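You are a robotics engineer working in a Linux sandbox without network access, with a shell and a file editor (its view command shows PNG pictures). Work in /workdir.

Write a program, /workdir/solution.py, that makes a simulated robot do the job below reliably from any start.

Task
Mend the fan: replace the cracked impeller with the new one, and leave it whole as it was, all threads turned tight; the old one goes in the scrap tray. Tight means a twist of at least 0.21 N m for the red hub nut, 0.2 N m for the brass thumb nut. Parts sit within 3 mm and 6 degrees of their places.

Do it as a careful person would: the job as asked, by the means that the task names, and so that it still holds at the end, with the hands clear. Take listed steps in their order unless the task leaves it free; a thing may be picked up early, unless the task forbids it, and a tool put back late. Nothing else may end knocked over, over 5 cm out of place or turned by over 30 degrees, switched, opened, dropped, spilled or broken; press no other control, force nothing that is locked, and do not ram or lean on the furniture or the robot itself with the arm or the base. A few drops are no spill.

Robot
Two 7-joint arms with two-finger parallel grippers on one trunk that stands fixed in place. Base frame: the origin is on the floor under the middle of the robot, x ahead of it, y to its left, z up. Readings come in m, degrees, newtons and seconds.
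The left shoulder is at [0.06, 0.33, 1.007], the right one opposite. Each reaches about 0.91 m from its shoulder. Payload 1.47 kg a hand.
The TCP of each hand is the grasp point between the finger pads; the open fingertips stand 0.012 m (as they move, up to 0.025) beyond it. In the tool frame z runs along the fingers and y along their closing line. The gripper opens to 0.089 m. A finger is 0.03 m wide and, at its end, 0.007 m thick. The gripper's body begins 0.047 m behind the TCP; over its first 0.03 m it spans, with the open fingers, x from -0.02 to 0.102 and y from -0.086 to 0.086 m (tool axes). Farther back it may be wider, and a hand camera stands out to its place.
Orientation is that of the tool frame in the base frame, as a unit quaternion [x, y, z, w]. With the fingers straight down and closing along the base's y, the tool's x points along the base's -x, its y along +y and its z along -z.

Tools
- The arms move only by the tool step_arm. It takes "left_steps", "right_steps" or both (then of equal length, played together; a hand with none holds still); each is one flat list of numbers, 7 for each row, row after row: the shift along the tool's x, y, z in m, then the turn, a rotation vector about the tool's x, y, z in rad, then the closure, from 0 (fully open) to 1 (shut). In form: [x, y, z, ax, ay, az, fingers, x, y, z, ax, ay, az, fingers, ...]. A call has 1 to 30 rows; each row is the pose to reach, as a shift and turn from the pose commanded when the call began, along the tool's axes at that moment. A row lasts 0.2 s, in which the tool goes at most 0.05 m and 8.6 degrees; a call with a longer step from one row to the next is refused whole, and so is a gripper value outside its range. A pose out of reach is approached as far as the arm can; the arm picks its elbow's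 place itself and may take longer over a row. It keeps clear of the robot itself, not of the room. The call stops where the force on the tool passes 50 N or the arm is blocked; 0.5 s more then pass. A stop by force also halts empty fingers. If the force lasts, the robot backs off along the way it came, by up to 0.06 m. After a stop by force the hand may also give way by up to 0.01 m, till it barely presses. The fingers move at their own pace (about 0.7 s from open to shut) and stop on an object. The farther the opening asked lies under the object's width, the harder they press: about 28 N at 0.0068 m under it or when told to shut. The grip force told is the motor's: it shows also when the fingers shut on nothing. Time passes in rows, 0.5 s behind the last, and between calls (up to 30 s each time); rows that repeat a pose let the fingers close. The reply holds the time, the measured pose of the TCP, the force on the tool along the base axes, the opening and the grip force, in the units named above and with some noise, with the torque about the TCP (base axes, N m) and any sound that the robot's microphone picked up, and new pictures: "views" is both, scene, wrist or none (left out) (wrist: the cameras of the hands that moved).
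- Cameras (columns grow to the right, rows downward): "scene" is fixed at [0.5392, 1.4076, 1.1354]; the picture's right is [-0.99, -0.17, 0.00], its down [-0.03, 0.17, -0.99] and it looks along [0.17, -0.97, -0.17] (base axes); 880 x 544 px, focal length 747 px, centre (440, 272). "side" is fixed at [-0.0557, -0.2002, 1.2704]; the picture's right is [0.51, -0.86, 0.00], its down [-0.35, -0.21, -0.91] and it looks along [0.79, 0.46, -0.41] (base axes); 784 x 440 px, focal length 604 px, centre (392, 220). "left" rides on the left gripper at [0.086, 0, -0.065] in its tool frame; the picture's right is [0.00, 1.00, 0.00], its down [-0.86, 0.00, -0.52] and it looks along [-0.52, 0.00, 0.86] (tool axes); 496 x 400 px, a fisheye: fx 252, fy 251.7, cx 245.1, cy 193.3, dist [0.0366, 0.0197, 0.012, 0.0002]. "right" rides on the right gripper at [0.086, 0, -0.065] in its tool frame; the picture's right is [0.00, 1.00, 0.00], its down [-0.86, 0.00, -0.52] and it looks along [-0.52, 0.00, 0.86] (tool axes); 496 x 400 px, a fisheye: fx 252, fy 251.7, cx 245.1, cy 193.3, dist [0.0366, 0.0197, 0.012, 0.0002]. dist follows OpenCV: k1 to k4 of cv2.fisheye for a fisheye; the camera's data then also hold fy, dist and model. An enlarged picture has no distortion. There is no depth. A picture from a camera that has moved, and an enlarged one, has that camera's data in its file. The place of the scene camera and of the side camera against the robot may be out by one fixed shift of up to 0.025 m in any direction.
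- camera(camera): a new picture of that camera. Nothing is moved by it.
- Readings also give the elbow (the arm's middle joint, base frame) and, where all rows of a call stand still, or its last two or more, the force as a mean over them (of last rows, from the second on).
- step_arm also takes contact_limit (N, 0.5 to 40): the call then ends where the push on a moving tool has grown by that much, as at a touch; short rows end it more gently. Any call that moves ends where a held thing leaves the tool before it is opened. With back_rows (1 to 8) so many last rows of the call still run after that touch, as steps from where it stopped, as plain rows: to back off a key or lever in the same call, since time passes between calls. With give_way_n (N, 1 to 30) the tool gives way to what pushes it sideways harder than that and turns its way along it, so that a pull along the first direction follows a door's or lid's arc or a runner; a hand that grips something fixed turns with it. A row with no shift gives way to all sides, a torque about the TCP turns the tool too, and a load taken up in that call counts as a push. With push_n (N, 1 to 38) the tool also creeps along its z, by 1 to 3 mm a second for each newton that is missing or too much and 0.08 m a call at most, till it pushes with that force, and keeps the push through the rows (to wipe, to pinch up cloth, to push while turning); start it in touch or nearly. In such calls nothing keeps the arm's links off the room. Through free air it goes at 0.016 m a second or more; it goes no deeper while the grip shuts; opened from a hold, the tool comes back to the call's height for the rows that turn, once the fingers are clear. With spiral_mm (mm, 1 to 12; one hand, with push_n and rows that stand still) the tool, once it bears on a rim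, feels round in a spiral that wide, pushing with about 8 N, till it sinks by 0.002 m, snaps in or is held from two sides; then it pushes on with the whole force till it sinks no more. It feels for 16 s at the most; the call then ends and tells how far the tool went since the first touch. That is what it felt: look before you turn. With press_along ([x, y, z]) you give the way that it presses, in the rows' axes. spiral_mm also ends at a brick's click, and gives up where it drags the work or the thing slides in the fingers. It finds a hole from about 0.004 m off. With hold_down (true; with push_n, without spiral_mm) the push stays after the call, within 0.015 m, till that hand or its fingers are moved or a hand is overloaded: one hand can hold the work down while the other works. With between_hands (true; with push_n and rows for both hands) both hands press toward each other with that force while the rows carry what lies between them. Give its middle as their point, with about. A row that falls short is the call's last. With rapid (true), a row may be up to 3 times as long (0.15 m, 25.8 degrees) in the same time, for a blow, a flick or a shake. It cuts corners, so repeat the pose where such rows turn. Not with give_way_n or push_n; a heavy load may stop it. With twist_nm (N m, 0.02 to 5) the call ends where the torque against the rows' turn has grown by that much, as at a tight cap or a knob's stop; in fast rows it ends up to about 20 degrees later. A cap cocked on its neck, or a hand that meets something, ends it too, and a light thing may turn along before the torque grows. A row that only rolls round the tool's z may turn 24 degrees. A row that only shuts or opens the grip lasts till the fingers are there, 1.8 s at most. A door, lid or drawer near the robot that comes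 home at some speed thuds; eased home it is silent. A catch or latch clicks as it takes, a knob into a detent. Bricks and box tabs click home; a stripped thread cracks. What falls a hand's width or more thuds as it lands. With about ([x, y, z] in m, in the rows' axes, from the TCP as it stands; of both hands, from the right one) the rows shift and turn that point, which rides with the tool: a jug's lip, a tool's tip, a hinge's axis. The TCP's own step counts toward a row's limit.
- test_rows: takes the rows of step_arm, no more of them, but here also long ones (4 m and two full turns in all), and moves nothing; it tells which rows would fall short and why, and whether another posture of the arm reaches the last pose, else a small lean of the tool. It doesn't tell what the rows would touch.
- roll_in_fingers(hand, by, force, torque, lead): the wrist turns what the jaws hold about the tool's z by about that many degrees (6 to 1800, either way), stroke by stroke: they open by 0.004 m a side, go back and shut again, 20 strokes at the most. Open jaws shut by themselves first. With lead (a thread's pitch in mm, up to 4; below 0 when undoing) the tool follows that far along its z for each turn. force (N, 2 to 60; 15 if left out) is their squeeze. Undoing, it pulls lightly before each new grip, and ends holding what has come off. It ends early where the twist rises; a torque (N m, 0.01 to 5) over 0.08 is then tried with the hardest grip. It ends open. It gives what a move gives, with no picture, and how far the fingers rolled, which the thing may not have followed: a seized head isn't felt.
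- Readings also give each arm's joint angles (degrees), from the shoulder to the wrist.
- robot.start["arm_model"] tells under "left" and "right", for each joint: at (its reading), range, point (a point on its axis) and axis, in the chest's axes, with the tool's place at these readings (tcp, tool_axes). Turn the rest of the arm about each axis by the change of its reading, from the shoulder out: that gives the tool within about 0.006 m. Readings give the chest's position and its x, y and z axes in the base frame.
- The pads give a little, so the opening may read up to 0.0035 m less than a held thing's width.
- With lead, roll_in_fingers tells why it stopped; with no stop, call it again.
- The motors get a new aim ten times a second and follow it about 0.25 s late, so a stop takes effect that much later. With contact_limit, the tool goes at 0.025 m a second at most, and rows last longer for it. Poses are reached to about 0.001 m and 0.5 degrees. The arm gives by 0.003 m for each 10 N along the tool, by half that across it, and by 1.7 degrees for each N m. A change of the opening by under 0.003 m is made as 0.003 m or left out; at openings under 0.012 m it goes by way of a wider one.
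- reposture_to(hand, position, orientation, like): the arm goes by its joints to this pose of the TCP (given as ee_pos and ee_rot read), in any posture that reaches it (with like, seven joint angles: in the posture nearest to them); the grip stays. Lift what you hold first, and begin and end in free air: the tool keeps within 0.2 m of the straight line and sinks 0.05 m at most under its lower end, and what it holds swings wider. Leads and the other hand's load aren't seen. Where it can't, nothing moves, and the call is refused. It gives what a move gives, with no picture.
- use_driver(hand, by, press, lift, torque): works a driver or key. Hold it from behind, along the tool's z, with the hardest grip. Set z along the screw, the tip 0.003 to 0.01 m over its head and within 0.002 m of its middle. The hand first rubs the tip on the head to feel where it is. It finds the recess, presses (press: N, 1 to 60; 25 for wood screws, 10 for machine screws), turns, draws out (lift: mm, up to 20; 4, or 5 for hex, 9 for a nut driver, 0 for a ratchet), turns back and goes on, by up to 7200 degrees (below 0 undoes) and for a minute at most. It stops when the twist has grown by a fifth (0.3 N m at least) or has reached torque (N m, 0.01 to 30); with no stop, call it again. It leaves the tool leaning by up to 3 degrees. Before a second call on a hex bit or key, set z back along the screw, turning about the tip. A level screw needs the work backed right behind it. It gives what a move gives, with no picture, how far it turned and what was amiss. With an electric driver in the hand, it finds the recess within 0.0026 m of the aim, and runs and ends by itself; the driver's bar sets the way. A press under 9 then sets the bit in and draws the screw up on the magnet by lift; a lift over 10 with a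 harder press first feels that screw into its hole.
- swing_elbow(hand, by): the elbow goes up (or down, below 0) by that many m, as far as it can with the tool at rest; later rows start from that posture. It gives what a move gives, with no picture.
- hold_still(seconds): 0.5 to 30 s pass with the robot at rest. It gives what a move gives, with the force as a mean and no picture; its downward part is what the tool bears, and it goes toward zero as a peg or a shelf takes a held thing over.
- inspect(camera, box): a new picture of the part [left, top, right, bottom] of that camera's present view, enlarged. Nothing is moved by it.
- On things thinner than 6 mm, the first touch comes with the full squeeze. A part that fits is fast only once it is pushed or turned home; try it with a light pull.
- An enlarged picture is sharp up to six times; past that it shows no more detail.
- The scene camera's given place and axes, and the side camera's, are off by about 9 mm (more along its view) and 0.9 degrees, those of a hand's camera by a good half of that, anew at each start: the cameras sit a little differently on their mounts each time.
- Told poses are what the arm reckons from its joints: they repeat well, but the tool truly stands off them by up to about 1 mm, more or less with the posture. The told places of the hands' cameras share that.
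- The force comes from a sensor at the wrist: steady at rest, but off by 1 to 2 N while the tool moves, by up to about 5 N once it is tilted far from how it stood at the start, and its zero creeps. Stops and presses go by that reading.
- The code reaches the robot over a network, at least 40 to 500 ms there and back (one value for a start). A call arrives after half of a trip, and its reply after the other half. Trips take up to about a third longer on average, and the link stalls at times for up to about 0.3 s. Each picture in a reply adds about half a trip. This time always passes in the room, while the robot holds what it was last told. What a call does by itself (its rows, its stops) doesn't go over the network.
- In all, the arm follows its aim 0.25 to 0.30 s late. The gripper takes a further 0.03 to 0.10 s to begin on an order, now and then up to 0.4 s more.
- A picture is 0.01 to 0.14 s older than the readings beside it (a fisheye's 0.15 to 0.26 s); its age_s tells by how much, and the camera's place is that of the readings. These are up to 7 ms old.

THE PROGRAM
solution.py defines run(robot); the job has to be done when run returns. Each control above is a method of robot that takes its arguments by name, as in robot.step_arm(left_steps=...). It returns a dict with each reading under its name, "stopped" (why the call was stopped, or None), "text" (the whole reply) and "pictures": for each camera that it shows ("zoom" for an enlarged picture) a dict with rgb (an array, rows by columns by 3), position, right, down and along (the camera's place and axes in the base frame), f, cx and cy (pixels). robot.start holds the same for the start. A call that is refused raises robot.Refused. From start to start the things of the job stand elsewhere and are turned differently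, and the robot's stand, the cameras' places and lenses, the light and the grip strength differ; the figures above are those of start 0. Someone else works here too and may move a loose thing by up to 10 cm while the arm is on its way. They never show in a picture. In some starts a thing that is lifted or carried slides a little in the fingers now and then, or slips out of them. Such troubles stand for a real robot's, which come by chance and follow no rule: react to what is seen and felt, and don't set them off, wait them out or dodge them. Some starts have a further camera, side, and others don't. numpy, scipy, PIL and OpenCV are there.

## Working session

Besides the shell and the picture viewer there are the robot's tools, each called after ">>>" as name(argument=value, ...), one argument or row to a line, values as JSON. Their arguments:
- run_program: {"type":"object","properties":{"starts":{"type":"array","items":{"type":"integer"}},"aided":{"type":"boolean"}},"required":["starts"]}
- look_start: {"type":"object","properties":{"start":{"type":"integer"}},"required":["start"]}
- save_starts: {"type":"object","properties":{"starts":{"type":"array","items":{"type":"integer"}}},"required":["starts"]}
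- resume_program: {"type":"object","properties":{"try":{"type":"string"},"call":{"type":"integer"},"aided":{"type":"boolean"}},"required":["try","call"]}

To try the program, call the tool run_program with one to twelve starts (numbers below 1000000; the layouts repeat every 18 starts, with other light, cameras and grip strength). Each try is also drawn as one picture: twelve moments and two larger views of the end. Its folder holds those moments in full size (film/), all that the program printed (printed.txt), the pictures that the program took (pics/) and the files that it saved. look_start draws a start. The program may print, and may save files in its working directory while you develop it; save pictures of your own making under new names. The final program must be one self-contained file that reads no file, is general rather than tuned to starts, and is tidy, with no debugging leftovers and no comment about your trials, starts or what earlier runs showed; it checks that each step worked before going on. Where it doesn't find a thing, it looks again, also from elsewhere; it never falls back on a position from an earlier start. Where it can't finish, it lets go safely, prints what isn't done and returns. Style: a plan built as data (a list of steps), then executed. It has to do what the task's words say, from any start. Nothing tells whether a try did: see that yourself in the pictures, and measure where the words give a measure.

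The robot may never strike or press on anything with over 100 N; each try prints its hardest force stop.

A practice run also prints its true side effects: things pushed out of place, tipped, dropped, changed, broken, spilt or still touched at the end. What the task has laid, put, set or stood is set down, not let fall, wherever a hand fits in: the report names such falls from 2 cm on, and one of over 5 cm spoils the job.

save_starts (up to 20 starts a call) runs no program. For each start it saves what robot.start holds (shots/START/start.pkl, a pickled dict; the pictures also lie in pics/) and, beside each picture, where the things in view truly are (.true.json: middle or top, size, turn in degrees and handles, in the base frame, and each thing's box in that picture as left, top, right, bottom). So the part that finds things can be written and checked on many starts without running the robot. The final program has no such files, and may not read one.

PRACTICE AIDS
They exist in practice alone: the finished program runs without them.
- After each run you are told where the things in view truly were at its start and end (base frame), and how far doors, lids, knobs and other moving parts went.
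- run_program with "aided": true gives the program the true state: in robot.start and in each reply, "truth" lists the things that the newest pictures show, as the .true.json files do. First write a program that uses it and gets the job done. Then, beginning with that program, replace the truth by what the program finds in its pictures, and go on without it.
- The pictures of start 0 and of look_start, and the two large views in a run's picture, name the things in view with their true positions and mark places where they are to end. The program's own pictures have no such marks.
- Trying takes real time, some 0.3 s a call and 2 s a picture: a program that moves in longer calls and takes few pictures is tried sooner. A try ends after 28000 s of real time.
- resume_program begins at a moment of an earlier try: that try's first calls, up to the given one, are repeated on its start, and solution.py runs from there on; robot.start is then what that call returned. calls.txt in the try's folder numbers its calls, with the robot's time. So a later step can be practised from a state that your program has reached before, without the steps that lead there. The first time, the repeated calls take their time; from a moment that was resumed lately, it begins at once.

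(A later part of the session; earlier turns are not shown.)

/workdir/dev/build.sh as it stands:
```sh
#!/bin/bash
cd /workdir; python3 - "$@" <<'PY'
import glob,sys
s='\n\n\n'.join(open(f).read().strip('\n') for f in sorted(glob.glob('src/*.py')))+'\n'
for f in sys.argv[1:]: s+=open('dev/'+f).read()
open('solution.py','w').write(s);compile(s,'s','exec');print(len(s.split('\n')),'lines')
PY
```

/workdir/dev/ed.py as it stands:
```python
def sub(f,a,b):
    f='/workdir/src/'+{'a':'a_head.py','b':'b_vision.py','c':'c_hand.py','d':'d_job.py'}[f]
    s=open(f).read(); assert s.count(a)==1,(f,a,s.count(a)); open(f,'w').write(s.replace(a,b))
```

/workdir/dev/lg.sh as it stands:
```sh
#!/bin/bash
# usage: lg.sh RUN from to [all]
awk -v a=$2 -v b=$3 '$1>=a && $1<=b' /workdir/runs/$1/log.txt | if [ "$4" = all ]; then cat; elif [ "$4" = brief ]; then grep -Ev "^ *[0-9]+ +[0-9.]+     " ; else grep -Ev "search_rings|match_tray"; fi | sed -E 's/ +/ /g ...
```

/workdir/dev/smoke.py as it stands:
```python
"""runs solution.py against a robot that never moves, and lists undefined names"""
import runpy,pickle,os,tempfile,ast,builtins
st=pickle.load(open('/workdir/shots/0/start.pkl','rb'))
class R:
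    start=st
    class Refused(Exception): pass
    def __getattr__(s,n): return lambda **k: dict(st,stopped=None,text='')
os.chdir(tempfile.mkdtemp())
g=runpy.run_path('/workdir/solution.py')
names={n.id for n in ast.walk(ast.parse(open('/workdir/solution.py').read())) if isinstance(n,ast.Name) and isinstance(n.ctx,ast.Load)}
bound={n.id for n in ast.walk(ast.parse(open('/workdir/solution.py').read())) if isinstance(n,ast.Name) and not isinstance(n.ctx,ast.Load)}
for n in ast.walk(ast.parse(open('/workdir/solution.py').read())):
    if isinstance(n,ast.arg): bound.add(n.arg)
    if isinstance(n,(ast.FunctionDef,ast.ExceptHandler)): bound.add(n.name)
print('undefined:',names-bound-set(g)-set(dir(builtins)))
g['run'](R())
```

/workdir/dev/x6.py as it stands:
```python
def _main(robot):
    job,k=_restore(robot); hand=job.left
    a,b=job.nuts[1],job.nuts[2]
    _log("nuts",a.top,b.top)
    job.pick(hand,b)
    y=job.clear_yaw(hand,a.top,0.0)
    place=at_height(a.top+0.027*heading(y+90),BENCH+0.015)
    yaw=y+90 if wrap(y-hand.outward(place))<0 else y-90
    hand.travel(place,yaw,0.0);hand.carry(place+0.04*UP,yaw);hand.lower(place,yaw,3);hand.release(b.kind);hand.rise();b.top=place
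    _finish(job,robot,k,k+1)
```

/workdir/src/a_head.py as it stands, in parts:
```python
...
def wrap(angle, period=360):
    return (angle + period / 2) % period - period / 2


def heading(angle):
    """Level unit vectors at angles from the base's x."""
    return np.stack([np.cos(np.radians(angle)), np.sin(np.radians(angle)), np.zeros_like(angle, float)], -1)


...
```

```bash
cd /workdir; W=170 dev/lg.sh 030_start47 0 92 | grep -E "TOUCH|nuts|TROUBLE|lower"; W=170 dev/lg.sh 030_start47 0 92 brief | grep examine | tail -3
```

```text
 2 0.0 nuts [0.5501 0.0847 0.755 ] [0.5998 0.5154 0.755 ]
 18 790.9 l 9 [0.5774 0.0892 0.7673] yaw 9.8 lean 0.2 J 25.2 49.2 w 0.0243 F [0.4, -0.4, -0.2] Tz 0.0 {'cl': 3} stopped in row 7 : TOUCH
 18 790.9 lower 0.0001
 28 802.8 l 8 [0.5508 0.0836 0.7789] yaw -79.7 lean -0.1 J 36.9 -32.7 w 0.0375 F [-0.4, 0.3, 1.1] Tz 0.01 {'cl': 5} stopped in row 5 : TOUCH
 28 802.8 TROUBLE the fingers met something at the second thumb nut
 40 815.4 l 8 [0.5508 0.0839 0.779 ] yaw -20.0 lean 0.1 J 29.2 22.2 w 0.0369 F [0.1, -0.6, 0.0] Tz -0.01 {'cl': 5} stopped in row 5 : TOUCH
 40 815.4 TROUBLE the fingers met something at the second thumb nut
 52 829.3 l 8 [0.5516 0.0851 0.7791] yaw 230.1 lean 0.0 J 42.4 -80.6 w 0.0363 F [-0.5, 0.6, 1.6] Tz 0.01 {'cl': 5} stopped in row 6 : TOUCH
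 52 829.3 TROUBLE the fingers met something at the second thumb nut
 64 844.5 l 8 [0.5514 0.085 0.779 ] yaw -79.5 lean -0.1 J 35.4 -33.7 w 0.0369 F [0.5, -0.6, 0.8] Tz -0.01 {'cl': 5} stopped in row 6 : TOUCH
 64 844.5 TROUBLE the fingers met something at the second thumb nut
 76 857.1 l 7 [0.5513 0.0844 0.7793] yaw -20.0 lean 0.1 J 28.3 21.4 w 0.0369 F [-0.4, -0.5, 0.4] Tz 0.0 {'cl': 5} stopped in row 5 : TOUCH
 76 857.1 TROUBLE the fingers met something at the second thumb nut
 88 871.2 l 8 [0.5516 0.0845 0.7791] yaw 230.2 lean 0.1 J 40.3 -81.7 w 0.0363 F [-1.0, -0.3, 1.8] Tz 0.0 {'cl': 5} stopped in row 6 : TOUCH
 88 871.2 TROUBLE the fingers met something at the second thumb nut
 74 854.4 examine second thumb nut True guess [0.5502 0.0846 0.755 ] -> [0.5501 0.0848 0.755 ] spin 149.4 | brass thumb nut [0.55, 0.084] top 0.755 yaw 163.0 tilt 0
 83 862.9 examine second thumb nut True guess [0.5501 0.0848 0.755 ] -> [0.55 0.0846 0.755 ] spin 149.4 | brass thumb nut [0.55, 0.084] top 0.755 yaw 163.0 tilt 0
 86 868.3 examine second thumb nut True guess [0.55 0.0846 0.755 ] -> [0.5509 0.0848 0.755 ] spin 149.4 | brass thumb nut [0.55, 0.084] top 0.755 yaw 163.0 tilt 0
```

```bash
cd /workdir/dev; python3 - <<'EOF'
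from ed import sub
sub('d','''            alike = sum(abs(wrap(yaw - other, 180)) < 45 for other in blocked)
            return abs(yaw - outward) + 10000 * max(0.015 - gap, 0) + 150 * alike
''','''            alike = sum(abs(heading(yaw) @ heading(other)) ** 3 for other in blocked)
            return abs(yaw - outward) + 1000 * alike + 100000 * max(0.015 - gap, 0)
''')
EOF
python3 spots2.py | sed -E 's/drawn.*lean//' | cut -c1-150 | head -6; python3 mkres.py 029_start47 397 x6.py
```

```text
0  27 18 left new 0 [('fir', 0.66, -40), ('sec', 0.54, -69), ('thi', 0.66, 0), ('gua', 0.6, -1), ('hub', 0.49, 87)]
1  29 0 left new 2 [('fir', 0.65, -28), ('sec', 0.5, 75), ('thi', 0.65, -1), ('gua', 0.65, 0), ('hub', 0.58, -46)]
2  35 0 right new 0 [('fir', 0.66, -28), ('sec', 0.57, -55), ('thi', 0.44, 4), ('gua', 0.59, 0), ('hub', 0.49, 0), ('cra', 0.42, 42)]
3  12 3 left new 0 [('fir', 0.58, 23), ('sec', 0.57, 33), ('thi', 0.5, 1), ('gua', 0.69, -1), ('hub', 0.52, -55)]
4  0 0 left new 0 [('fir', 0.64, 31), ('sec', 0.62, -41), ('thi', 0.66, -4), ('gua', 0.5, 3), ('hub', 0.65, 0)]
5  1 0 left new 0 [('fir', 0.53, -33), ('sec', 0.41, -59), ('thi', 0.48, -50), ('gua', 0.38, 3), ('hub', 0.51, -1)]
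1333 lines
state at 397 ('put_on', 'second thumb nut')
```

>>> resume_program(
  try="029_start47",
  call=397,
  aided=true,
)

```text
start 47: the program ran to its end; ended at 881 s after 92 calls; force stops 0; side effects: none; picture: runs/031_start47/film.png
truly, at the start (base frame, m): fan motor middle [0.615, 0.264, 0.806], turned -64.0 degrees; new impeller middle [0.447, 0.028, 0.754], turned -121.0 degrees; fan guard middle [0.623, 0.267, 0.866], turned -64.0 degrees; red hub nut middle [0.615, 0.264, 0.835], turned -64.0 degrees; brass thumb nut middle [0.691, 0.301, 0.867], turned -64.0 degrees; brass thumb nut middle [0.545, 0.31, 0.867], turned -64.0 degrees; brass thumb nut middle [0.61, 0.18, 0.867], turned -64.0 degrees; cracked impeller middle [0.615, 0.264, 0.814], turned -64.0 degrees; scrap top [0.647, -0.054, 0.744], turned -86.0 degrees; scrap tray middle [0.647, -0.054, 0.755], turned -86.0 degrees
truly, at the end (base frame, m): fan motor middle [0.615, 0.264, 0.806], turned -64.0 degrees; new impeller middle [0.615, 0.265, 0.814], turned -60.0 degrees; fan guard middle [0.623, 0.268, 0.866], turned -63.0 degrees; red hub nut middle [0.615, 0.264, 0.835], turned -104.0 degrees; brass thumb nut middle [0.69, 0.302, 0.867], turned -113.0 degrees; brass thumb nut middle [0.55, 0.084, 0.747], turned 163.0 degrees; brass thumb nut middle [0.579, 0.088, 0.747], turned -88.0 degrees; cracked impeller middle [0.649, -0.053, 0.758], turned -83.0 degrees; scrap top [0.647, -0.054, 0.744], turned -86.0 degrees; scrap tray middle [0.647, -0.054, 0.755], turned -86.0 degrees; leaflet middle [0.896, 0.115, 0.873], turned -97.0 degrees; yellow lead middle [0.482, -0.54, 0.743]; yellow plug middle [0.61, -0.51, 0.748], turned -90.0 degrees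; yellow plug middle [0.61, -0.57, 0.748], turned -90.0 degrees
put on second thumb nut: the fingers met something at the second thumb nut
put on second thumb nut: the fingers met something at the second thumb nut
put on second thumb nut: the fingers met something at the second thumb nut
put on second thumb nut: the fingers met something at the second thumb nut
put on second thumb nut: the fingers met something at the second thumb nut
put on second thumb nut: the fingers met something at the second thumb nut
Not done ('put_on', 'second thumb nut')
```

```bash
cd /workdir; W=170 dev/lg.sh 031_start47 0 92 | grep -E "TOUCH|nuts"; W=170 dev/lg.sh 031_start47 33 40 | grep -v fit_;  grep -E "inspect|camera" runs/031_start47/calls.txt | awk '{printf "%s:%s ",$1,$NF}' | cut -c1-400; grep -n "alike" solution.py
```

```text
 2 0.0 nuts [0.5501 0.0847 0.755 ] [0.5998 0.5154 0.755 ]
 18 790.8 l 9 [0.577 0.0896 0.7668] yaw 10.0 lean -0.5 J 25.6 48.9 w 0.0249 F [0.3, -0.3, 0.1] Tz -0.01 {'cl': 3} stopped in row 7 : TOUCH
 28 802.5 l 7 [0.5514 0.0846 0.7791] yaw -79.9 lean -0.0 J 37.2 -33.5 w 0.0375 F [0.2, -0.3, 0.9] Tz -0.01 {'cl': 5} stopped in row 5 : TOUCH
 40 818.2 l 8 [0.5514 0.0848 0.7789] yaw 220.0 lean -0.1 J 44.2 -89.4 w 0.0369 F [-0.7, -0.1, 1.8] Tz 0.0 {'cl': 5} stopped in row 6 : TOUCH
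 52 833.9 l 8 [0.5504 0.084 0.7793] yaw -80.2 lean -0.2 J 35.8 -34.3 w 0.0363 F [-0.7, -0.3, 1.0] Tz -0.01 {'cl': 5} stopped in row 5 : TOUCH
 64 846.5 l 8 [0.5516 0.0845 0.7792] yaw -19.9 lean 0.1 J 28.1 21.5 w 0.0369 F [0.3, -0.5, 0.5] Tz -0.01 {'cl': 5} stopped in row 5 : TOUCH
 76 860.7 l 8 [0.5519 0.0844 0.779 ] yaw 219.9 lean -0.2 J 42.3 -90.4 w 0.0363 F [-1.0, -0.4, 1.8] Tz -0.01 {'cl': 5} stopped in row 6 : TOUCH
 88 876.5 l 7 [0.5509 0.0845 0.7793] yaw -80.0 lean 0.0 J 33.4 -35.3 w 0.0369 F [-1.0, -0.6, 1.3] Tz -0.02 {'cl': 5} stopped in row 5 : TOUCH
 33 809.5 l 9 [0.5509 0.0854 0.94 ] yaw -26.5 lean 0.1 J 35.9 8.7 w 0.0369 F [0.1, -0.5, -0.2] Tz -0.01 
 35 809.5 examine second thumb nut True guess [0.5507 0.0851 0.755 ] -> [0.5501 0.0844 0.755 ] spin 149.4 | brass thumb nut [0.55, 0.084] top 0.755 yaw 163.0 tilt 0
 36 813.8 l 17 [0.5499 0.0842 0.9401] yaw 220.0 lean 0.0 J 56.6 -97.5 w 0.0369 F [0.1, -0.5, -0.3] Tz -0.01 
 37 815.4 l 5 [0.5492 0.0846 0.7967] yaw 220.0 lean 0.2 J 46.1 -90.4 w 0.0369 F [0.1, -0.5, -0.1] Tz -0.01 
 38 815.4 examine second thumb nut True guess [0.5501 0.0844 0.755 ] -> [0.5506 0.0847 0.755 ] spin 149.4 | brass thumb nut [0.55, 0.084] top 0.755 yaw 163.0 tilt 0
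 39 816.5 l 2 [0.5509 0.085 0.785 ] yaw 220.1 lean 0.2 J 44.9 -89.9 w 0.0369 F [0.0, -0.6, 0.0] Tz -0.01 
 40 818.2 l 8 [0.5514 0.0848 0.7789] yaw 220.0 lean -0.1 J 44.2 -89.4 w 0.0369 F [-0.7, -0.1, 1.8] Tz 0.0 {'cl': 5} stopped in row 6 : TOUCH
 40 818.2 TROUBLE the fingers met something at the second thumb nut
1:camera 2:camera 7:camera 9:camera 11:camera 13:camera 15:inspect 17:inspect 18:inspect 20:inspect 21:inspect 23:inspect 24:inspect 26:inspect 27:inspect 29:inspect 30:inspect 32:inspect 33:inspect 35:inspect 36:inspect 38:inspect 39:inspect 40:camera 42:camera 44:inspect 46:inspect 47:inspect 50:inspect 70:inspect 76:inspect 83:inspect 84:inspect 87:inspect 107:inspect 114:inspect 121:inspect 12
894:            alike = sum(abs(heading(yaw) @ heading(other)) ** 3 for other in blocked)
895:            return abs(yaw - outward) + 1000 * alike + 100000 * max(0.015 - gap, 0)
```

```bash
cd /workdir/dev; sed -i 's/a,b=job.nuts\[1\],job.nuts\[2\]/b,a=job.nuts[1],job.nuts[2]/' x6.py; python3 mkres.py 029_start47 397 x6.py
```

```text
1333 lines
state at 397 ('put_on', 'second thumb nut')
```

>>> resume_program(
  try="029_start47",
  call=397,
  aided=true,
)

```text
start 47: the program ran to its end; ended at 841 s after 55 calls; force stops 0; side effects: none; picture: runs/032_start47/film.png
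truly, at the start (base frame, m): fan motor middle [0.615, 0.264, 0.806], turned -64.0 degrees; new impeller middle [0.447, 0.028, 0.754], turned -121.0 degrees; fan guard middle [0.623, 0.267, 0.866], turned -64.0 degrees; red hub nut middle [0.615, 0.264, 0.835], turned -64.0 degrees; brass thumb nut middle [0.691, 0.301, 0.867], turned -64.0 degrees; brass thumb nut middle [0.545, 0.31, 0.867], turned -64.0 degrees; brass thumb nut middle [0.61, 0.18, 0.867], turned -64.0 degrees; cracked impeller middle [0.615, 0.264, 0.814], turned -64.0 degrees; scrap top [0.647, -0.054, 0.744], turned -86.0 degrees; scrap tray middle [0.647, -0.054, 0.755], turned -86.0 degrees
truly, at the end (base frame, m): fan motor middle [0.615, 0.264, 0.806], turned -64.0 degrees; new impeller middle [0.615, 0.265, 0.814], turned -60.0 degrees; fan guard middle [0.623, 0.268, 0.866], turned -63.0 degrees; red hub nut middle [0.615, 0.264, 0.835], turned -104.0 degrees; brass thumb nut middle [0.69, 0.302, 0.867], turned -113.0 degrees; brass thumb nut middle [0.545, 0.311, 0.873], turned -108.0 degrees; brass thumb nut middle [0.601, 0.515, 0.747], turned -79.0 degrees; cracked impeller middle [0.649, -0.053, 0.758], turned -83.0 degrees; scrap top [0.647, -0.054, 0.744], turned -86.0 degrees; yellow lead middle [0.482, -0.54, 0.743]; yellow plug middle [0.61, -0.51, 0.748], turned -90.0 degrees; leaflet middle [0.896, 0.115, 0.873], turned -97.0 degrees; yellow plug middle [0.61, -0.57, 0.748], turned -90.0 degrees; scrap tray middle [0.647, -0.054, 0.755], turned -86.0 degrees
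put on second thumb nut: the fingers met something at the second thumb nut
done
```

```bash
cd /workdir; dev/build.sh; python3 dev/smoke.py | sed -n '1p;$p' | cut -c1-120; awk 'length>120{print FILENAME": "FNR}' solution.py; grep -c "_log\|truth\b" solution.py; grep -n "truth" solution.py; tail -32 solution.py
```

```text
1240 lines
undefined: set()
Not done: survey; tune camera; look closer; draw fan near; make room; unscrew first thumb nut; set aside first thumb nut
2
650:                centre, truth = view.origin + view.axes @ local, at_height(target, z) + np.r_[x[6:], 0] / 1000
651:                errors.append([*(view.along(centre, z) - truth)[:2], (centre[2] - z) * 0.03 / (view.origin[2] - z)])
def wording(step):
    return " ".join(filter(None, step)).replace("_", " ")


def carry_out(job, step, troubles):
    """Do one step, letting go and beginning it anew after each trouble. Tells whether it was done."""
    action, name = step
    for _ in range(ATTEMPTS):
        try:
            getattr(job, action)(*([job.parts[name]] if name else []))
            return True
        except troubles as trouble:
            print(f"{wording(step)}: {trouble}")
        for _ in range(2):
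            try:
                job.let_go()
                break
            except troubles as trouble:
                print(f"letting go: {trouble}")
    return False


def run(robot):
    job, troubles = Job(robot), (Trouble, robot.Refused, ValueError)      # the last from a fit that breaks down
    for number, step in enumerate(PLAN):
        if not carry_out(job, step, troubles):
            for hand in (job.right, job.left):
                with suppress(*troubles):
                    job.give_up(hand)
            print("Not done: " + "; ".join(map(wording, PLAN[number:])))
            return
    print("The fan is mended.")
```

```bash
cd /workdir && grep -n "truth" src/*.py; cat dev/build.sh; wc -l src/*.py solution.py
```

```text
src/c_hand.py:234:                centre, truth = view.origin + view.axes @ local, at_height(target, z) + np.r_[x[6:], 0] / 1000
src/c_hand.py:235:                errors.append([*(view.along(centre, z) - truth)[:2], (centre[2] - z) * 0.03 / (view.origin[2] - z)])
#!/bin/bash
cd /workdir; python3 - "$@" <<'PY'
import glob,sys
s='\n\n\n'.join(open(f).read().strip('\n') for f in sorted(glob.glob('src/*.py')))+'\n'
for f in sys.argv[1:]: s+=open('dev/'+f).read()
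open('solution.py','w').write(s);compile(s,'s','exec');print(len(s.split('\n')),'lines')
PY
   156 src/a_head.py
   260 src/b_vision.py
   264 src/c_hand.py
   559 src/d_job.py
  1239 solution.py
  2478 total
```

```bash
cd /workdir && cat src/a_head.py src/c_hand.py
```

```text
"""Mend the fan: swap the cracked impeller for the new one and screw everything tight again.

The left hand does the work, guided by its own camera. The right hand takes the cracked impeller over where the
scrap tray is too far for the left one. Lengths are in metres, angles in degrees and places in the base frame.
"""
from contextlib import suppress
from dataclasses import dataclass
from typing import Callable, Optional

import cv2
import numpy as np
from scipy.ndimage import distance_transform_edt, gaussian_filter1d, label, maximum_filter
from scipy.optimize import least_squares
from scipy.spatial.transform import Rotation

UP = np.array([0.0, 0.0, 1.0])
BENCH = 0.74
TRAVEL = BENCH + 0.2            # at this height of the TCP, whatever is held clears the fan

BASE_RADIUS = 0.134             # the fan's base plate, to its corners
FRAME_RADIUS = 0.1              # its posts and all that is on them
POST_CIRCLE = 0.084
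STUD = ((0.002,), BENCH + 0.132)        # marks: the radii of their edges, and their height
SHOULDER = ((0.006,), BENCH + 0.116)
SHAFT = ((0.003,), BENCH + 0.102)
WIRE_RINGS = (0.033, 0.047, 0.061, 0.073)
EYELET_RINGS = (0.009,)
EYELET_DEPTH = 0.016            # under the top of the guard's knob
TRAY_SIDE, TRAY_RIM, TRAY_FLOOR = 0.17, BENCH + 0.03, BENCH + 0.004

FULL_OPENING = 0.089
FINGERTIP = 0.0245              # beyond the TCP, when the fingers are nearly shut
GRIP_HEIGHT = 0.012             # of the TCP over the top of a part: the fingertips reach about as far under it
TURNING_HEIGHT = 0.0135         # over the top of a seated nut: the fingertips stay clear of what it sits on
CAMERA_PLACE = np.array([0.086, 0.0, -0.065])
CAMERA_AXES = np.array([[0.0, -0.8562, -0.5167], [1.0, 0.0, 0.0], [0.0, -0.5167, 0.8562]])
CAMERA_DOUBT = 0.024            # how far a camera may be from its told place
WRIST_RANGE = 141               # the last joint is used this far to either side
ROLL_STEP = 23.5
CLEARING = 0.06                 # a part is lifted and lowered straight for this far
UPRIGHT_REACH = 0.68            # from the shoulder, for turning a nut
LEAN_AT_FAN = 30                # with more lean, the gripper's body would come near the posts
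REST_POSTURE = [-21, 0, 0, 100, 0, 90, 0]


class Trouble(Exception):
    """A step did not work out; it may be tried again."""


def wrap(angle, period=360):
    return (angle + period / 2) % period - period / 2


def heading(angle):
    """Level unit vectors at angles from the base's x."""
    return np.stack([np.cos(np.radians(angle)), np.sin(np.radians(angle)), np.zeros_like(angle, float)], -1)


def bearing(vector):
    return np.degrees(np.arctan2(vector[1], vector[0]))


def apart(a, b):
    """The distance between places as seen from above."""
    return np.linalg.norm((a - b)[..., :2], axis=-1)


def at_height(point, z):
    return np.array([point[0], point[1], z])


def orientation(yaw, lean=0.0):
    """The tool's axes: its camera side toward the yaw, its fingers down and leaning that way."""
    return Rotation.from_euler("ZXY", [yaw, 180, lean], degrees=True).as_matrix()


def turned(angle, axis=UP):
    return Rotation.from_rotvec(np.radians(angle) * axis).as_matrix()


# ---------------------------------------------------------------------------------------------------- the parts

def hue_of(wanted, saturation):
    """A paint: a function that tells from 0 to 1 how much colours are like it."""
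    def paint(colours):
        hue, purity, value = np.moveaxis(cv2.cvtColor(np.clip(colours / 255, 0, 1), cv2.COLOR_RGB2HSV), -1, 0)
        return (np.exp(-(wrap(hue - wanted) / 18) ** 4) * np.clip((purity - saturation) / 0.15, 0, 1)
                * np.clip(value / 0.06 - 1, 0, 1))
    return paint


BRASS, RED, TAN = hue_of(42, 0.45), hue_of(3, 0.3), hue_of(38, 0.18)


def white(colours):
    return np.sqrt(np.clip(colours.min(-1) / 255, 0, 1))


def dark_wire(colours):
    return cv2.morphologyEx(np.log(np.maximum(colours.max(-1), 10)), cv2.MORPH_BLACKHAT, np.ones((5, 5)))


def disc(r, angle):
    """Patterns tell, round a part's middle, where to compare its paint and with what."""
    return r < 0.028, r < 0.013


def blades(r, angle):
    return (r > 0.028) & (r < 0.058), np.exp(5j * angle)


def wires(r, angle):
    return (r > 0.026) & (r < 0.08), sum(np.exp(-((r - radius) / 0.002) ** 2) for radius in WIRE_RINGS)


@dataclass(frozen=True)
class Kind:
    """What is known about a sort of part."""
    rings: tuple                # radii of the edges on its top face
    width: float                # between the fingers
    height: float
    radius: float               # over all
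    seat: float                 # height of its top when it is in place on the fan
    pin: tuple                  # the tip of what it goes on
    pattern: Callable
    depth: float                # of the pattern under the top
    symmetry: float = 1.0       # the turn after which it looks the same
    pitch: float = 0.0
    thread: float = 0.0         # how far it rises before it is free
    tight: float = 0.0          # N m


THUMB_NUT = Kind((0.012, 0.00415), 0.025, 0.015, 0.0125, BENCH + 0.135, STUD, disc, 0.004,
                 pitch=0.001, thread=0.006, tight=0.2)
HUB_NUT = Kind((0.01345, 0.00518), 0.028, 0.015, 0.014, BENCH + 0.103, SHAFT, disc, 0.004,
               pitch=0.00125, thread=0.007, tight=0.21)
IMPELLER = Kind((0.01655, 0.0058), 0.034, 0.028, 0.063, BENCH + 0.088, SHAFT, blades, 0.02, symmetry=72)
GUARD = Kind((0.018,), 0.038, 0.02, 0.093, BENCH + 0.136, STUD, wires, 0.018, symmetry=120)
COLLAR = Kind((0.012,), 0.024, 0.0, 0.012, BENCH + 0.06, SHAFT, disc, 0.0)


@dataclass(eq=False)
class Part:
    """One part, and what was last learnt about it."""
    name: str
    kind: Kind
    paint: Callable
    mounted: bool = True
    post: Optional[int] = None          # the post that it belongs on; None for the middle of the fan
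    top: Optional[np.ndarray] = None    # the middle of its top face
    spin: float = 0.0                   # its turn about the vertical
    spot: Optional[np.ndarray] = None   # where it is to wait on the bench
    fallen: bool = False                # it has slipped out of the fingers and has not been seen since
    blocked: tuple = ()                 # yaws at which the fingers met something beside it


# ------------------------------------------------------------------------------------------------------ moving

@dataclass
class Load:
    """How a part sits in the fingers."""
    part: Part
    offset: np.ndarray          # its top in the tool's axes
    lean: float                 # the tool's lean at which the part is upright
    spin: float                 # its turn less the tool's yaw


class Hand:
    """One arm with its gripper and camera."""

    def __init__(self, robot, side):
        self.robot, self.side = robot, side
        self.shoulder = np.add(robot.start["chest position"], [0.06, 0.33 if side == "left" else -0.33, 0.0])
        model = robot.start["arm_model"][side]
        self.wrist_sense = -np.sign(np.dot(model["axis"][-1], model["tool_axes"][2]))
        self.load = None
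        self.correction = np.zeros(6)
        self.calibrated = False
        self.read(robot.start)
        self.opening = self.width
        self.lens = robot.camera(camera=side)["pictures"][side]
        shades = np.log(self.lens["rgb"].reshape(-1, 3) + 10.0)
        self.gains = np.exp(-np.median(shades - shades.mean(1, keepdims=True), axis=0))

    def read(self, reply):
        self.tcp = np.array(reply[self.side + "_ee_pos"])
        self.axes = Rotation.from_quat(reply[self.side + "_ee_rot"]).as_matrix()
        self.yaw = bearing(self.axes[:, 1]) + 90
        self.lean = np.degrees(np.arcsin(self.axes[2, 0]))
        self.width = reply[self.side + "_width"]
        self.twist = reply[self.side + "_wrist_torque"][2]      # against a clockwise turn
        self.upper_arm = reply[self.side + "_joint angles"][2]                      # its roll, which drifts
        self.wrist = reply[self.side + "_joint angles"][-1] * self.wrist_sense      # grows with the yaw

    def outward(self, point):
        """The yaw at which the wrist is in the middle of its range."""
        return bearing(point - self.shoulder)

    def reach(self, z, lean=0.0):
        """How far from the shoulder, seen from above, the TCP gets with ease."""
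        rise = z + 0.247 * np.cos(np.radians(lean)) - self.shoulder[2]
        return 0.076 + np.sqrt(0.635 ** 2 - rise ** 2) + 0.247 * np.sin(np.radians(lean))

    def lean_for(self, point):
        """The least outward lean that brings a point, and the way up from it, within reach."""
        distance = apart(point, self.shoulder)
        return next((lean for lean in range(45) if distance <= self.reach(point[2] + CLEARING, lean)), 45)

    def over(self, point, lean=0.0, z=TRAVEL):
        """The place above a point, or the nearest one within reach."""
        share = min(1.0, self.reach(z, lean) / apart(point, self.shoulder))
        return at_height(self.shoulder + (point - self.shoulder) * share, z)

    def row(self, shift=(0, 0, 0), turn=(0, 0, 0)):
        return [*shift, *turn, float(np.clip(1 - self.opening / FULL_OPENING, 0, 1))]

    def play(self, rows, **feel):
        """Run rows. Tells whether they ended at what was to be felt; any other stop is a trouble."""
        reply = self.robot.step_arm(**{self.side + "_steps": np.ravel(rows).tolist()}, views="none", **feel)
        self.read(reply)
        if self.load and self.width < self.load.part.kind.width - 0.008:
            part = self.load.part
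            part.top, part.fallen, self.load = self.load_top(), True, None
            raise Trouble(f"the {part.name} slipped out of the fingers")
        if reply["stopped"] and not feel:
            raise Trouble(f"the {self.side} arm was stopped: {reply['stopped']}")
        return bool(reply["stopped"])

    def go(self, point, yaw=None, lean=None, pace=0.04, **feel):
        """Move the TCP along a straight line, by a pace for each row. Tells whether it ended at a touch."""
        yaw, lean = self.yaw if yaw is None else yaw, self.lean if lean is None else lean
        for _ in range(8):
            now = self.outward(self.tcp) + self.wrist
            now += wrap(self.yaw - now)
            turn = self.outward(point) + wrap(yaw - self.outward(point)) - now
            count = int(max(np.linalg.norm(point - self.tcp) / pace, np.hypot(turn, lean - self.lean) / 7.5)) + 1
            rows = []
            for share in np.minimum(np.arange(1, min(count + 2, 28)) / count, 1):
                axes = orientation(now + turn * share, self.lean + (lean - self.lean) * share)
                rows.append(self.row((point - self.tcp) * share @ self.axes,
                                     Rotation.from_matrix(self.axes.T @ axes).as_rotvec()))
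            if self.play(rows, **feel):
                return True
            if count <= len(rows) and np.linalg.norm(point - self.tcp) < 0.003 and abs(wrap(yaw - self.yaw)) < 2:
                return False
        raise Trouble(f"the {self.side} arm does not reach {np.round(point, 3)}")

    def rise(self):
        if self.tcp[2] < TRAVEL - 0.004:
            self.go(self.over(self.tcp, self.lean))

    def travel(self, point, yaw=None, lean=0.0, z=TRAVEL):
        """Go up, then across to above a point."""
        if abs(self.upper_arm) > (90 if self.load else 65):
            self.rest()
        self.rise()
        self.go(self.over(point, lean, z), self.outward(point) if yaw is None else yaw, lean)

    def rest(self):
        """Get out of the way, high up and to the side, and unwind the shoulder there."""
        place = at_height(self.shoulder + [0.42, 0.16 * np.sign(self.shoulder[1]), 0.0], 1.12)
        self.rise()
        self.go(place, self.outward(place), 0.0)
        if abs(self.upper_arm) > 25:
            self.read(self.robot.reposture_to(hand=self.side, position=place.tolist(), like=REST_POSTURE,
                                              orientation=Rotation.from_matrix(self.axes).as_quat().tolist()))

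    def fingers(self, opening):
        self.opening = opening
        self.play([self.row()])

    def grip(self, part):
        self.fingers(0.0)
        if abs(self.width - part.kind.width) > 0.003:
            raise Trouble(f"the fingers did not shut on the {part.name}")
        self.load = Load(part, (part.top - self.tcp) @ self.axes * [1, 0, 1], self.lean, part.spin - self.yaw)

    def lift(self):
        """Pull the gripped part up gently. Tells whether it came free."""
        start = self.tcp
        return not (self.go(start + 0.004 * UP, pace=0.001, contact_limit=4)
                    or self.go(start + (CLEARING - GRIP_HEIGHT) * UP, pace=0.004, contact_limit=6))

    def release(self, kind):
        self.load = None
        self.fingers(kind.width + 0.01)

    def load_top(self):
        return self.tcp + self.axes @ self.load.offset

    def tcp_for(self, top, yaw):
        """Where the TCP has to be for the held part to stand upright with its top at a place."""
        return top - orientation(yaw, self.load.lean) @ self.load.offset

    def carry(self, top, yaw, **feel):
        return self.go(self.tcp_for(top, yaw), yaw, self.load.lean, **feel)

    def lower(self, top, yaw, force):
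        """Lower the held part till it bears. Tells how far its top then is over the place."""
        if not self.carry(top + 0.005 * UP, yaw, pace=0.003, contact_limit=force):
            self.carry(top - 0.006 * UP, yaw, pace=0.0015, contact_limit=force)
        return self.load_top()[2] - top[2]

    def feel_in(self, top):
        """Feel round for the pin that the held part bears on. Tells how far its top then is over the place."""
        self.play([self.row()] * 3, push_n=8, spiral_mm=3, press_along=(-UP @ self.axes).tolist())
        return self.load_top()[2] - top[2]

    def regrip(self, kind, wrist, z):
        """Open the fingers, roll the wrist to an angle, go to a height and shut them again."""
        turn, sink = self.wrist - wrist, self.tcp[2] - z
        count = int(abs(turn) / ROLL_STEP) + 1
        self.opening = kind.width + 0.009
        rows = [self.row()] + [self.row((0, 0, sink), (0, 0, np.radians(turn) * share))
                               for share in np.arange(count + 1) / count]
        self.opening = 0.0
        self.play(rows + [self.row(rows[-1][:3], rows[-1][3:6])])
        if abs(self.width - kind.width) > 0.003:
            raise Trouble("the fingers did not shut on the nut")

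    def roll(self, turn, pitch, step=ROLL_STEP, **feel):
        """Turn what is gripped, clockwise from above, following its thread. Tells whether a twist ended it."""
        count = int(np.ceil(abs(turn) / step))
        return self.play([self.row((0, 0, pitch * angle / 360), (0, 0, np.radians(angle)))
                          for angle in turn * np.arange(1, count + 1) / count], **feel)

    def view(self, picture, tcp=None, correction=None):
        """A picture with its camera's true pose: the told one, corrected for how it sits on its mount."""
        tcp, correction = self.tcp if tcp is None else tcp, self.correction if correction is None else correction
        told = np.column_stack([picture["right"], picture["down"], picture["along"]])
        origin = tcp + told @ CAMERA_AXES.T @ (CAMERA_PLACE + correction[:3])
        return View(picture, origin, told @ Rotation.from_rotvec(correction[3:]).as_matrix(), self.gains)

    def glance(self):
        return self.view(self.robot.camera(camera=self.side)["pictures"][self.side])

    def look(self, point, radius):
        """An enlarged view of a level circle."""
        rim = (point + radius * heading(np.arange(0, 360, 30)) - self.tcp) @ self.axes
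        pixels = project(self.lens, (rim - CAMERA_PLACE - self.correction[:3]) @ CAMERA_AXES)
        size = np.array(self.lens["rgb"].shape[1::-1]) - 1
        half = np.clip(np.ptp(pixels, axis=0).max() / 2 + 6, 40, size.min() / 2)
        middle = np.clip((pixels.min(0) + pixels.max(0)) / 2, half, size - half)
        box = [int(edge) for edge in (*(middle - half), *(middle + half))]
        return self.view(self.robot.inspect(camera=self.side, box=box)["pictures"]["zoom"])

    def measure(self, radii, guess, reach, spread):
        """The view and the middle of level circles near a guess, or None. Their size tells their height."""
        for _ in range(2):
            view = self.look(guess, max(radii) + reach + spread)
            score, guess = search_rings(view, guess, radii, reach, spread)
            if score < 0.45 / np.sqrt(len(radii)):
                return None
            if reach <= 0.006:
                break
            reach, spread = 0.003, min(spread, 0.004)
        share, centre, _ = fit_rings(view, guess, radii)
        outermost, _ = search_rings(view, centre, radii[:1], 0.0005)
        return (view, centre) if share > 0.55 and outermost > 0.15 else None

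    def sight(self, radii, guess, reach=0.005, spread=0.0):
        """The middle of level circles near a guess, at the guess's height if that agrees with their size."""
        found = self.measure(radii, guess, reach, spread if self.calibrated else CAMERA_DOUBT)
        if found is None:
            return None
        view, centre = found
        agrees = abs(centre[2] - guess[2]) < (view.origin[2] - guess[2]) * 0.00014 / max(radii)
        return view.along(centre, guess[2]) if agrees else centre

    def calibrate(self, radii, target):
        """Learn how the camera sits on its mount, from many sides of circles whose height is known."""
        z, outward, guess, sightings = target[2], self.outward(target), target, []
        for turn, back, side, rise in ((0, 0.06, 0, 0), (0, 0.03, 0.06, 0), (0, 0.03, -0.06, 0), (120, 0, 0, 0),
                                       (0, 0, 0, -0.035), (-120, 0, 0, 0), (0, 0, 0, 0.08)):
            place = target - back * heading(outward) + side * heading(outward + 90)
            self.go(self.over(place, z=TRAVEL + rise), outward + turn, 0.0)
            found = self.measure(radii, guess, 0.02, CAMERA_DOUBT)
            if found:
                view, centre = found
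                sightings.append((view.picture, self.tcp, (centre - view.origin) @ view.axes))
                guess = at_height(centre, z)
        if len(sightings) < 6:
            raise Trouble(f"the {self.side} camera lost sight of its target")

        def misses(x):
            errors = []
            for picture, tcp, local in sightings:
                told = dict(picture, rgb=np.zeros((1, 1, 3)))
                view = self.view(told, tcp, x[:6] * [1, 1, 1, 10, 10, 10] / 1000)
                centre, truth = view.origin + view.axes @ local, at_height(target, z) + np.r_[x[6:], 0] / 1000
                errors.append([*(view.along(centre, z) - truth)[:2], (centre[2] - z) * 0.03 / (view.origin[2] - z)])
            return np.ravel(errors) * 1000

        best = least_squares(lambda x: np.r_[misses(x), 0.03 * x[:3], 0.3 * x[3:6]], np.zeros(8)).x
        if np.abs(misses(best)).max() > 1.0:
            raise Trouble(f"the views of the {self.side} camera disagree")
        self.correction, self.calibrated = best[:6] * [1, 1, 1, 10, 10, 10] / 1000, True

    def check_load(self):
        """See how the held part sits in the fingers by now. Tells whether it was made out."""
        load, kind, hinge = self.load, self.load.part.kind, self.axes[:, 1]
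        guess = self.load_top()
        view = self.look(guess, kind.radius + 0.006 if kind is GUARD else kind.width / 2 + 0.01)
        upright = self.axes @ orientation(self.yaw, load.lean).T @ turned(self.yaw + load.spin)
        for tilt in (0, -8, 8, -16, 16, -26, 26):
            frame = turned(tilt, hinge) @ upright
            if kind is GUARD:
                share, top, frame = max((fit_guard(view, guess - sink * UP, frame) for sink in (0, 0.004, 0.008)),
                                        key=lambda entry: entry[0])
            else:
                _, top = search_rings(view, guess - 0.003 * UP, kind.rings, 0.007, 0.006, frame)
                share, top, frame = fit_rings(view, top, kind.rings, frame, hinge)
            if share > 0.45:
                load.offset = (top - self.tcp) @ self.axes
                load.lean = np.degrees(np.arcsin(frame[:, 2] @ self.axes[:, 0]))
                load.spin = bearing(frame[:, 0]) - self.yaw
                return True
        return False
```

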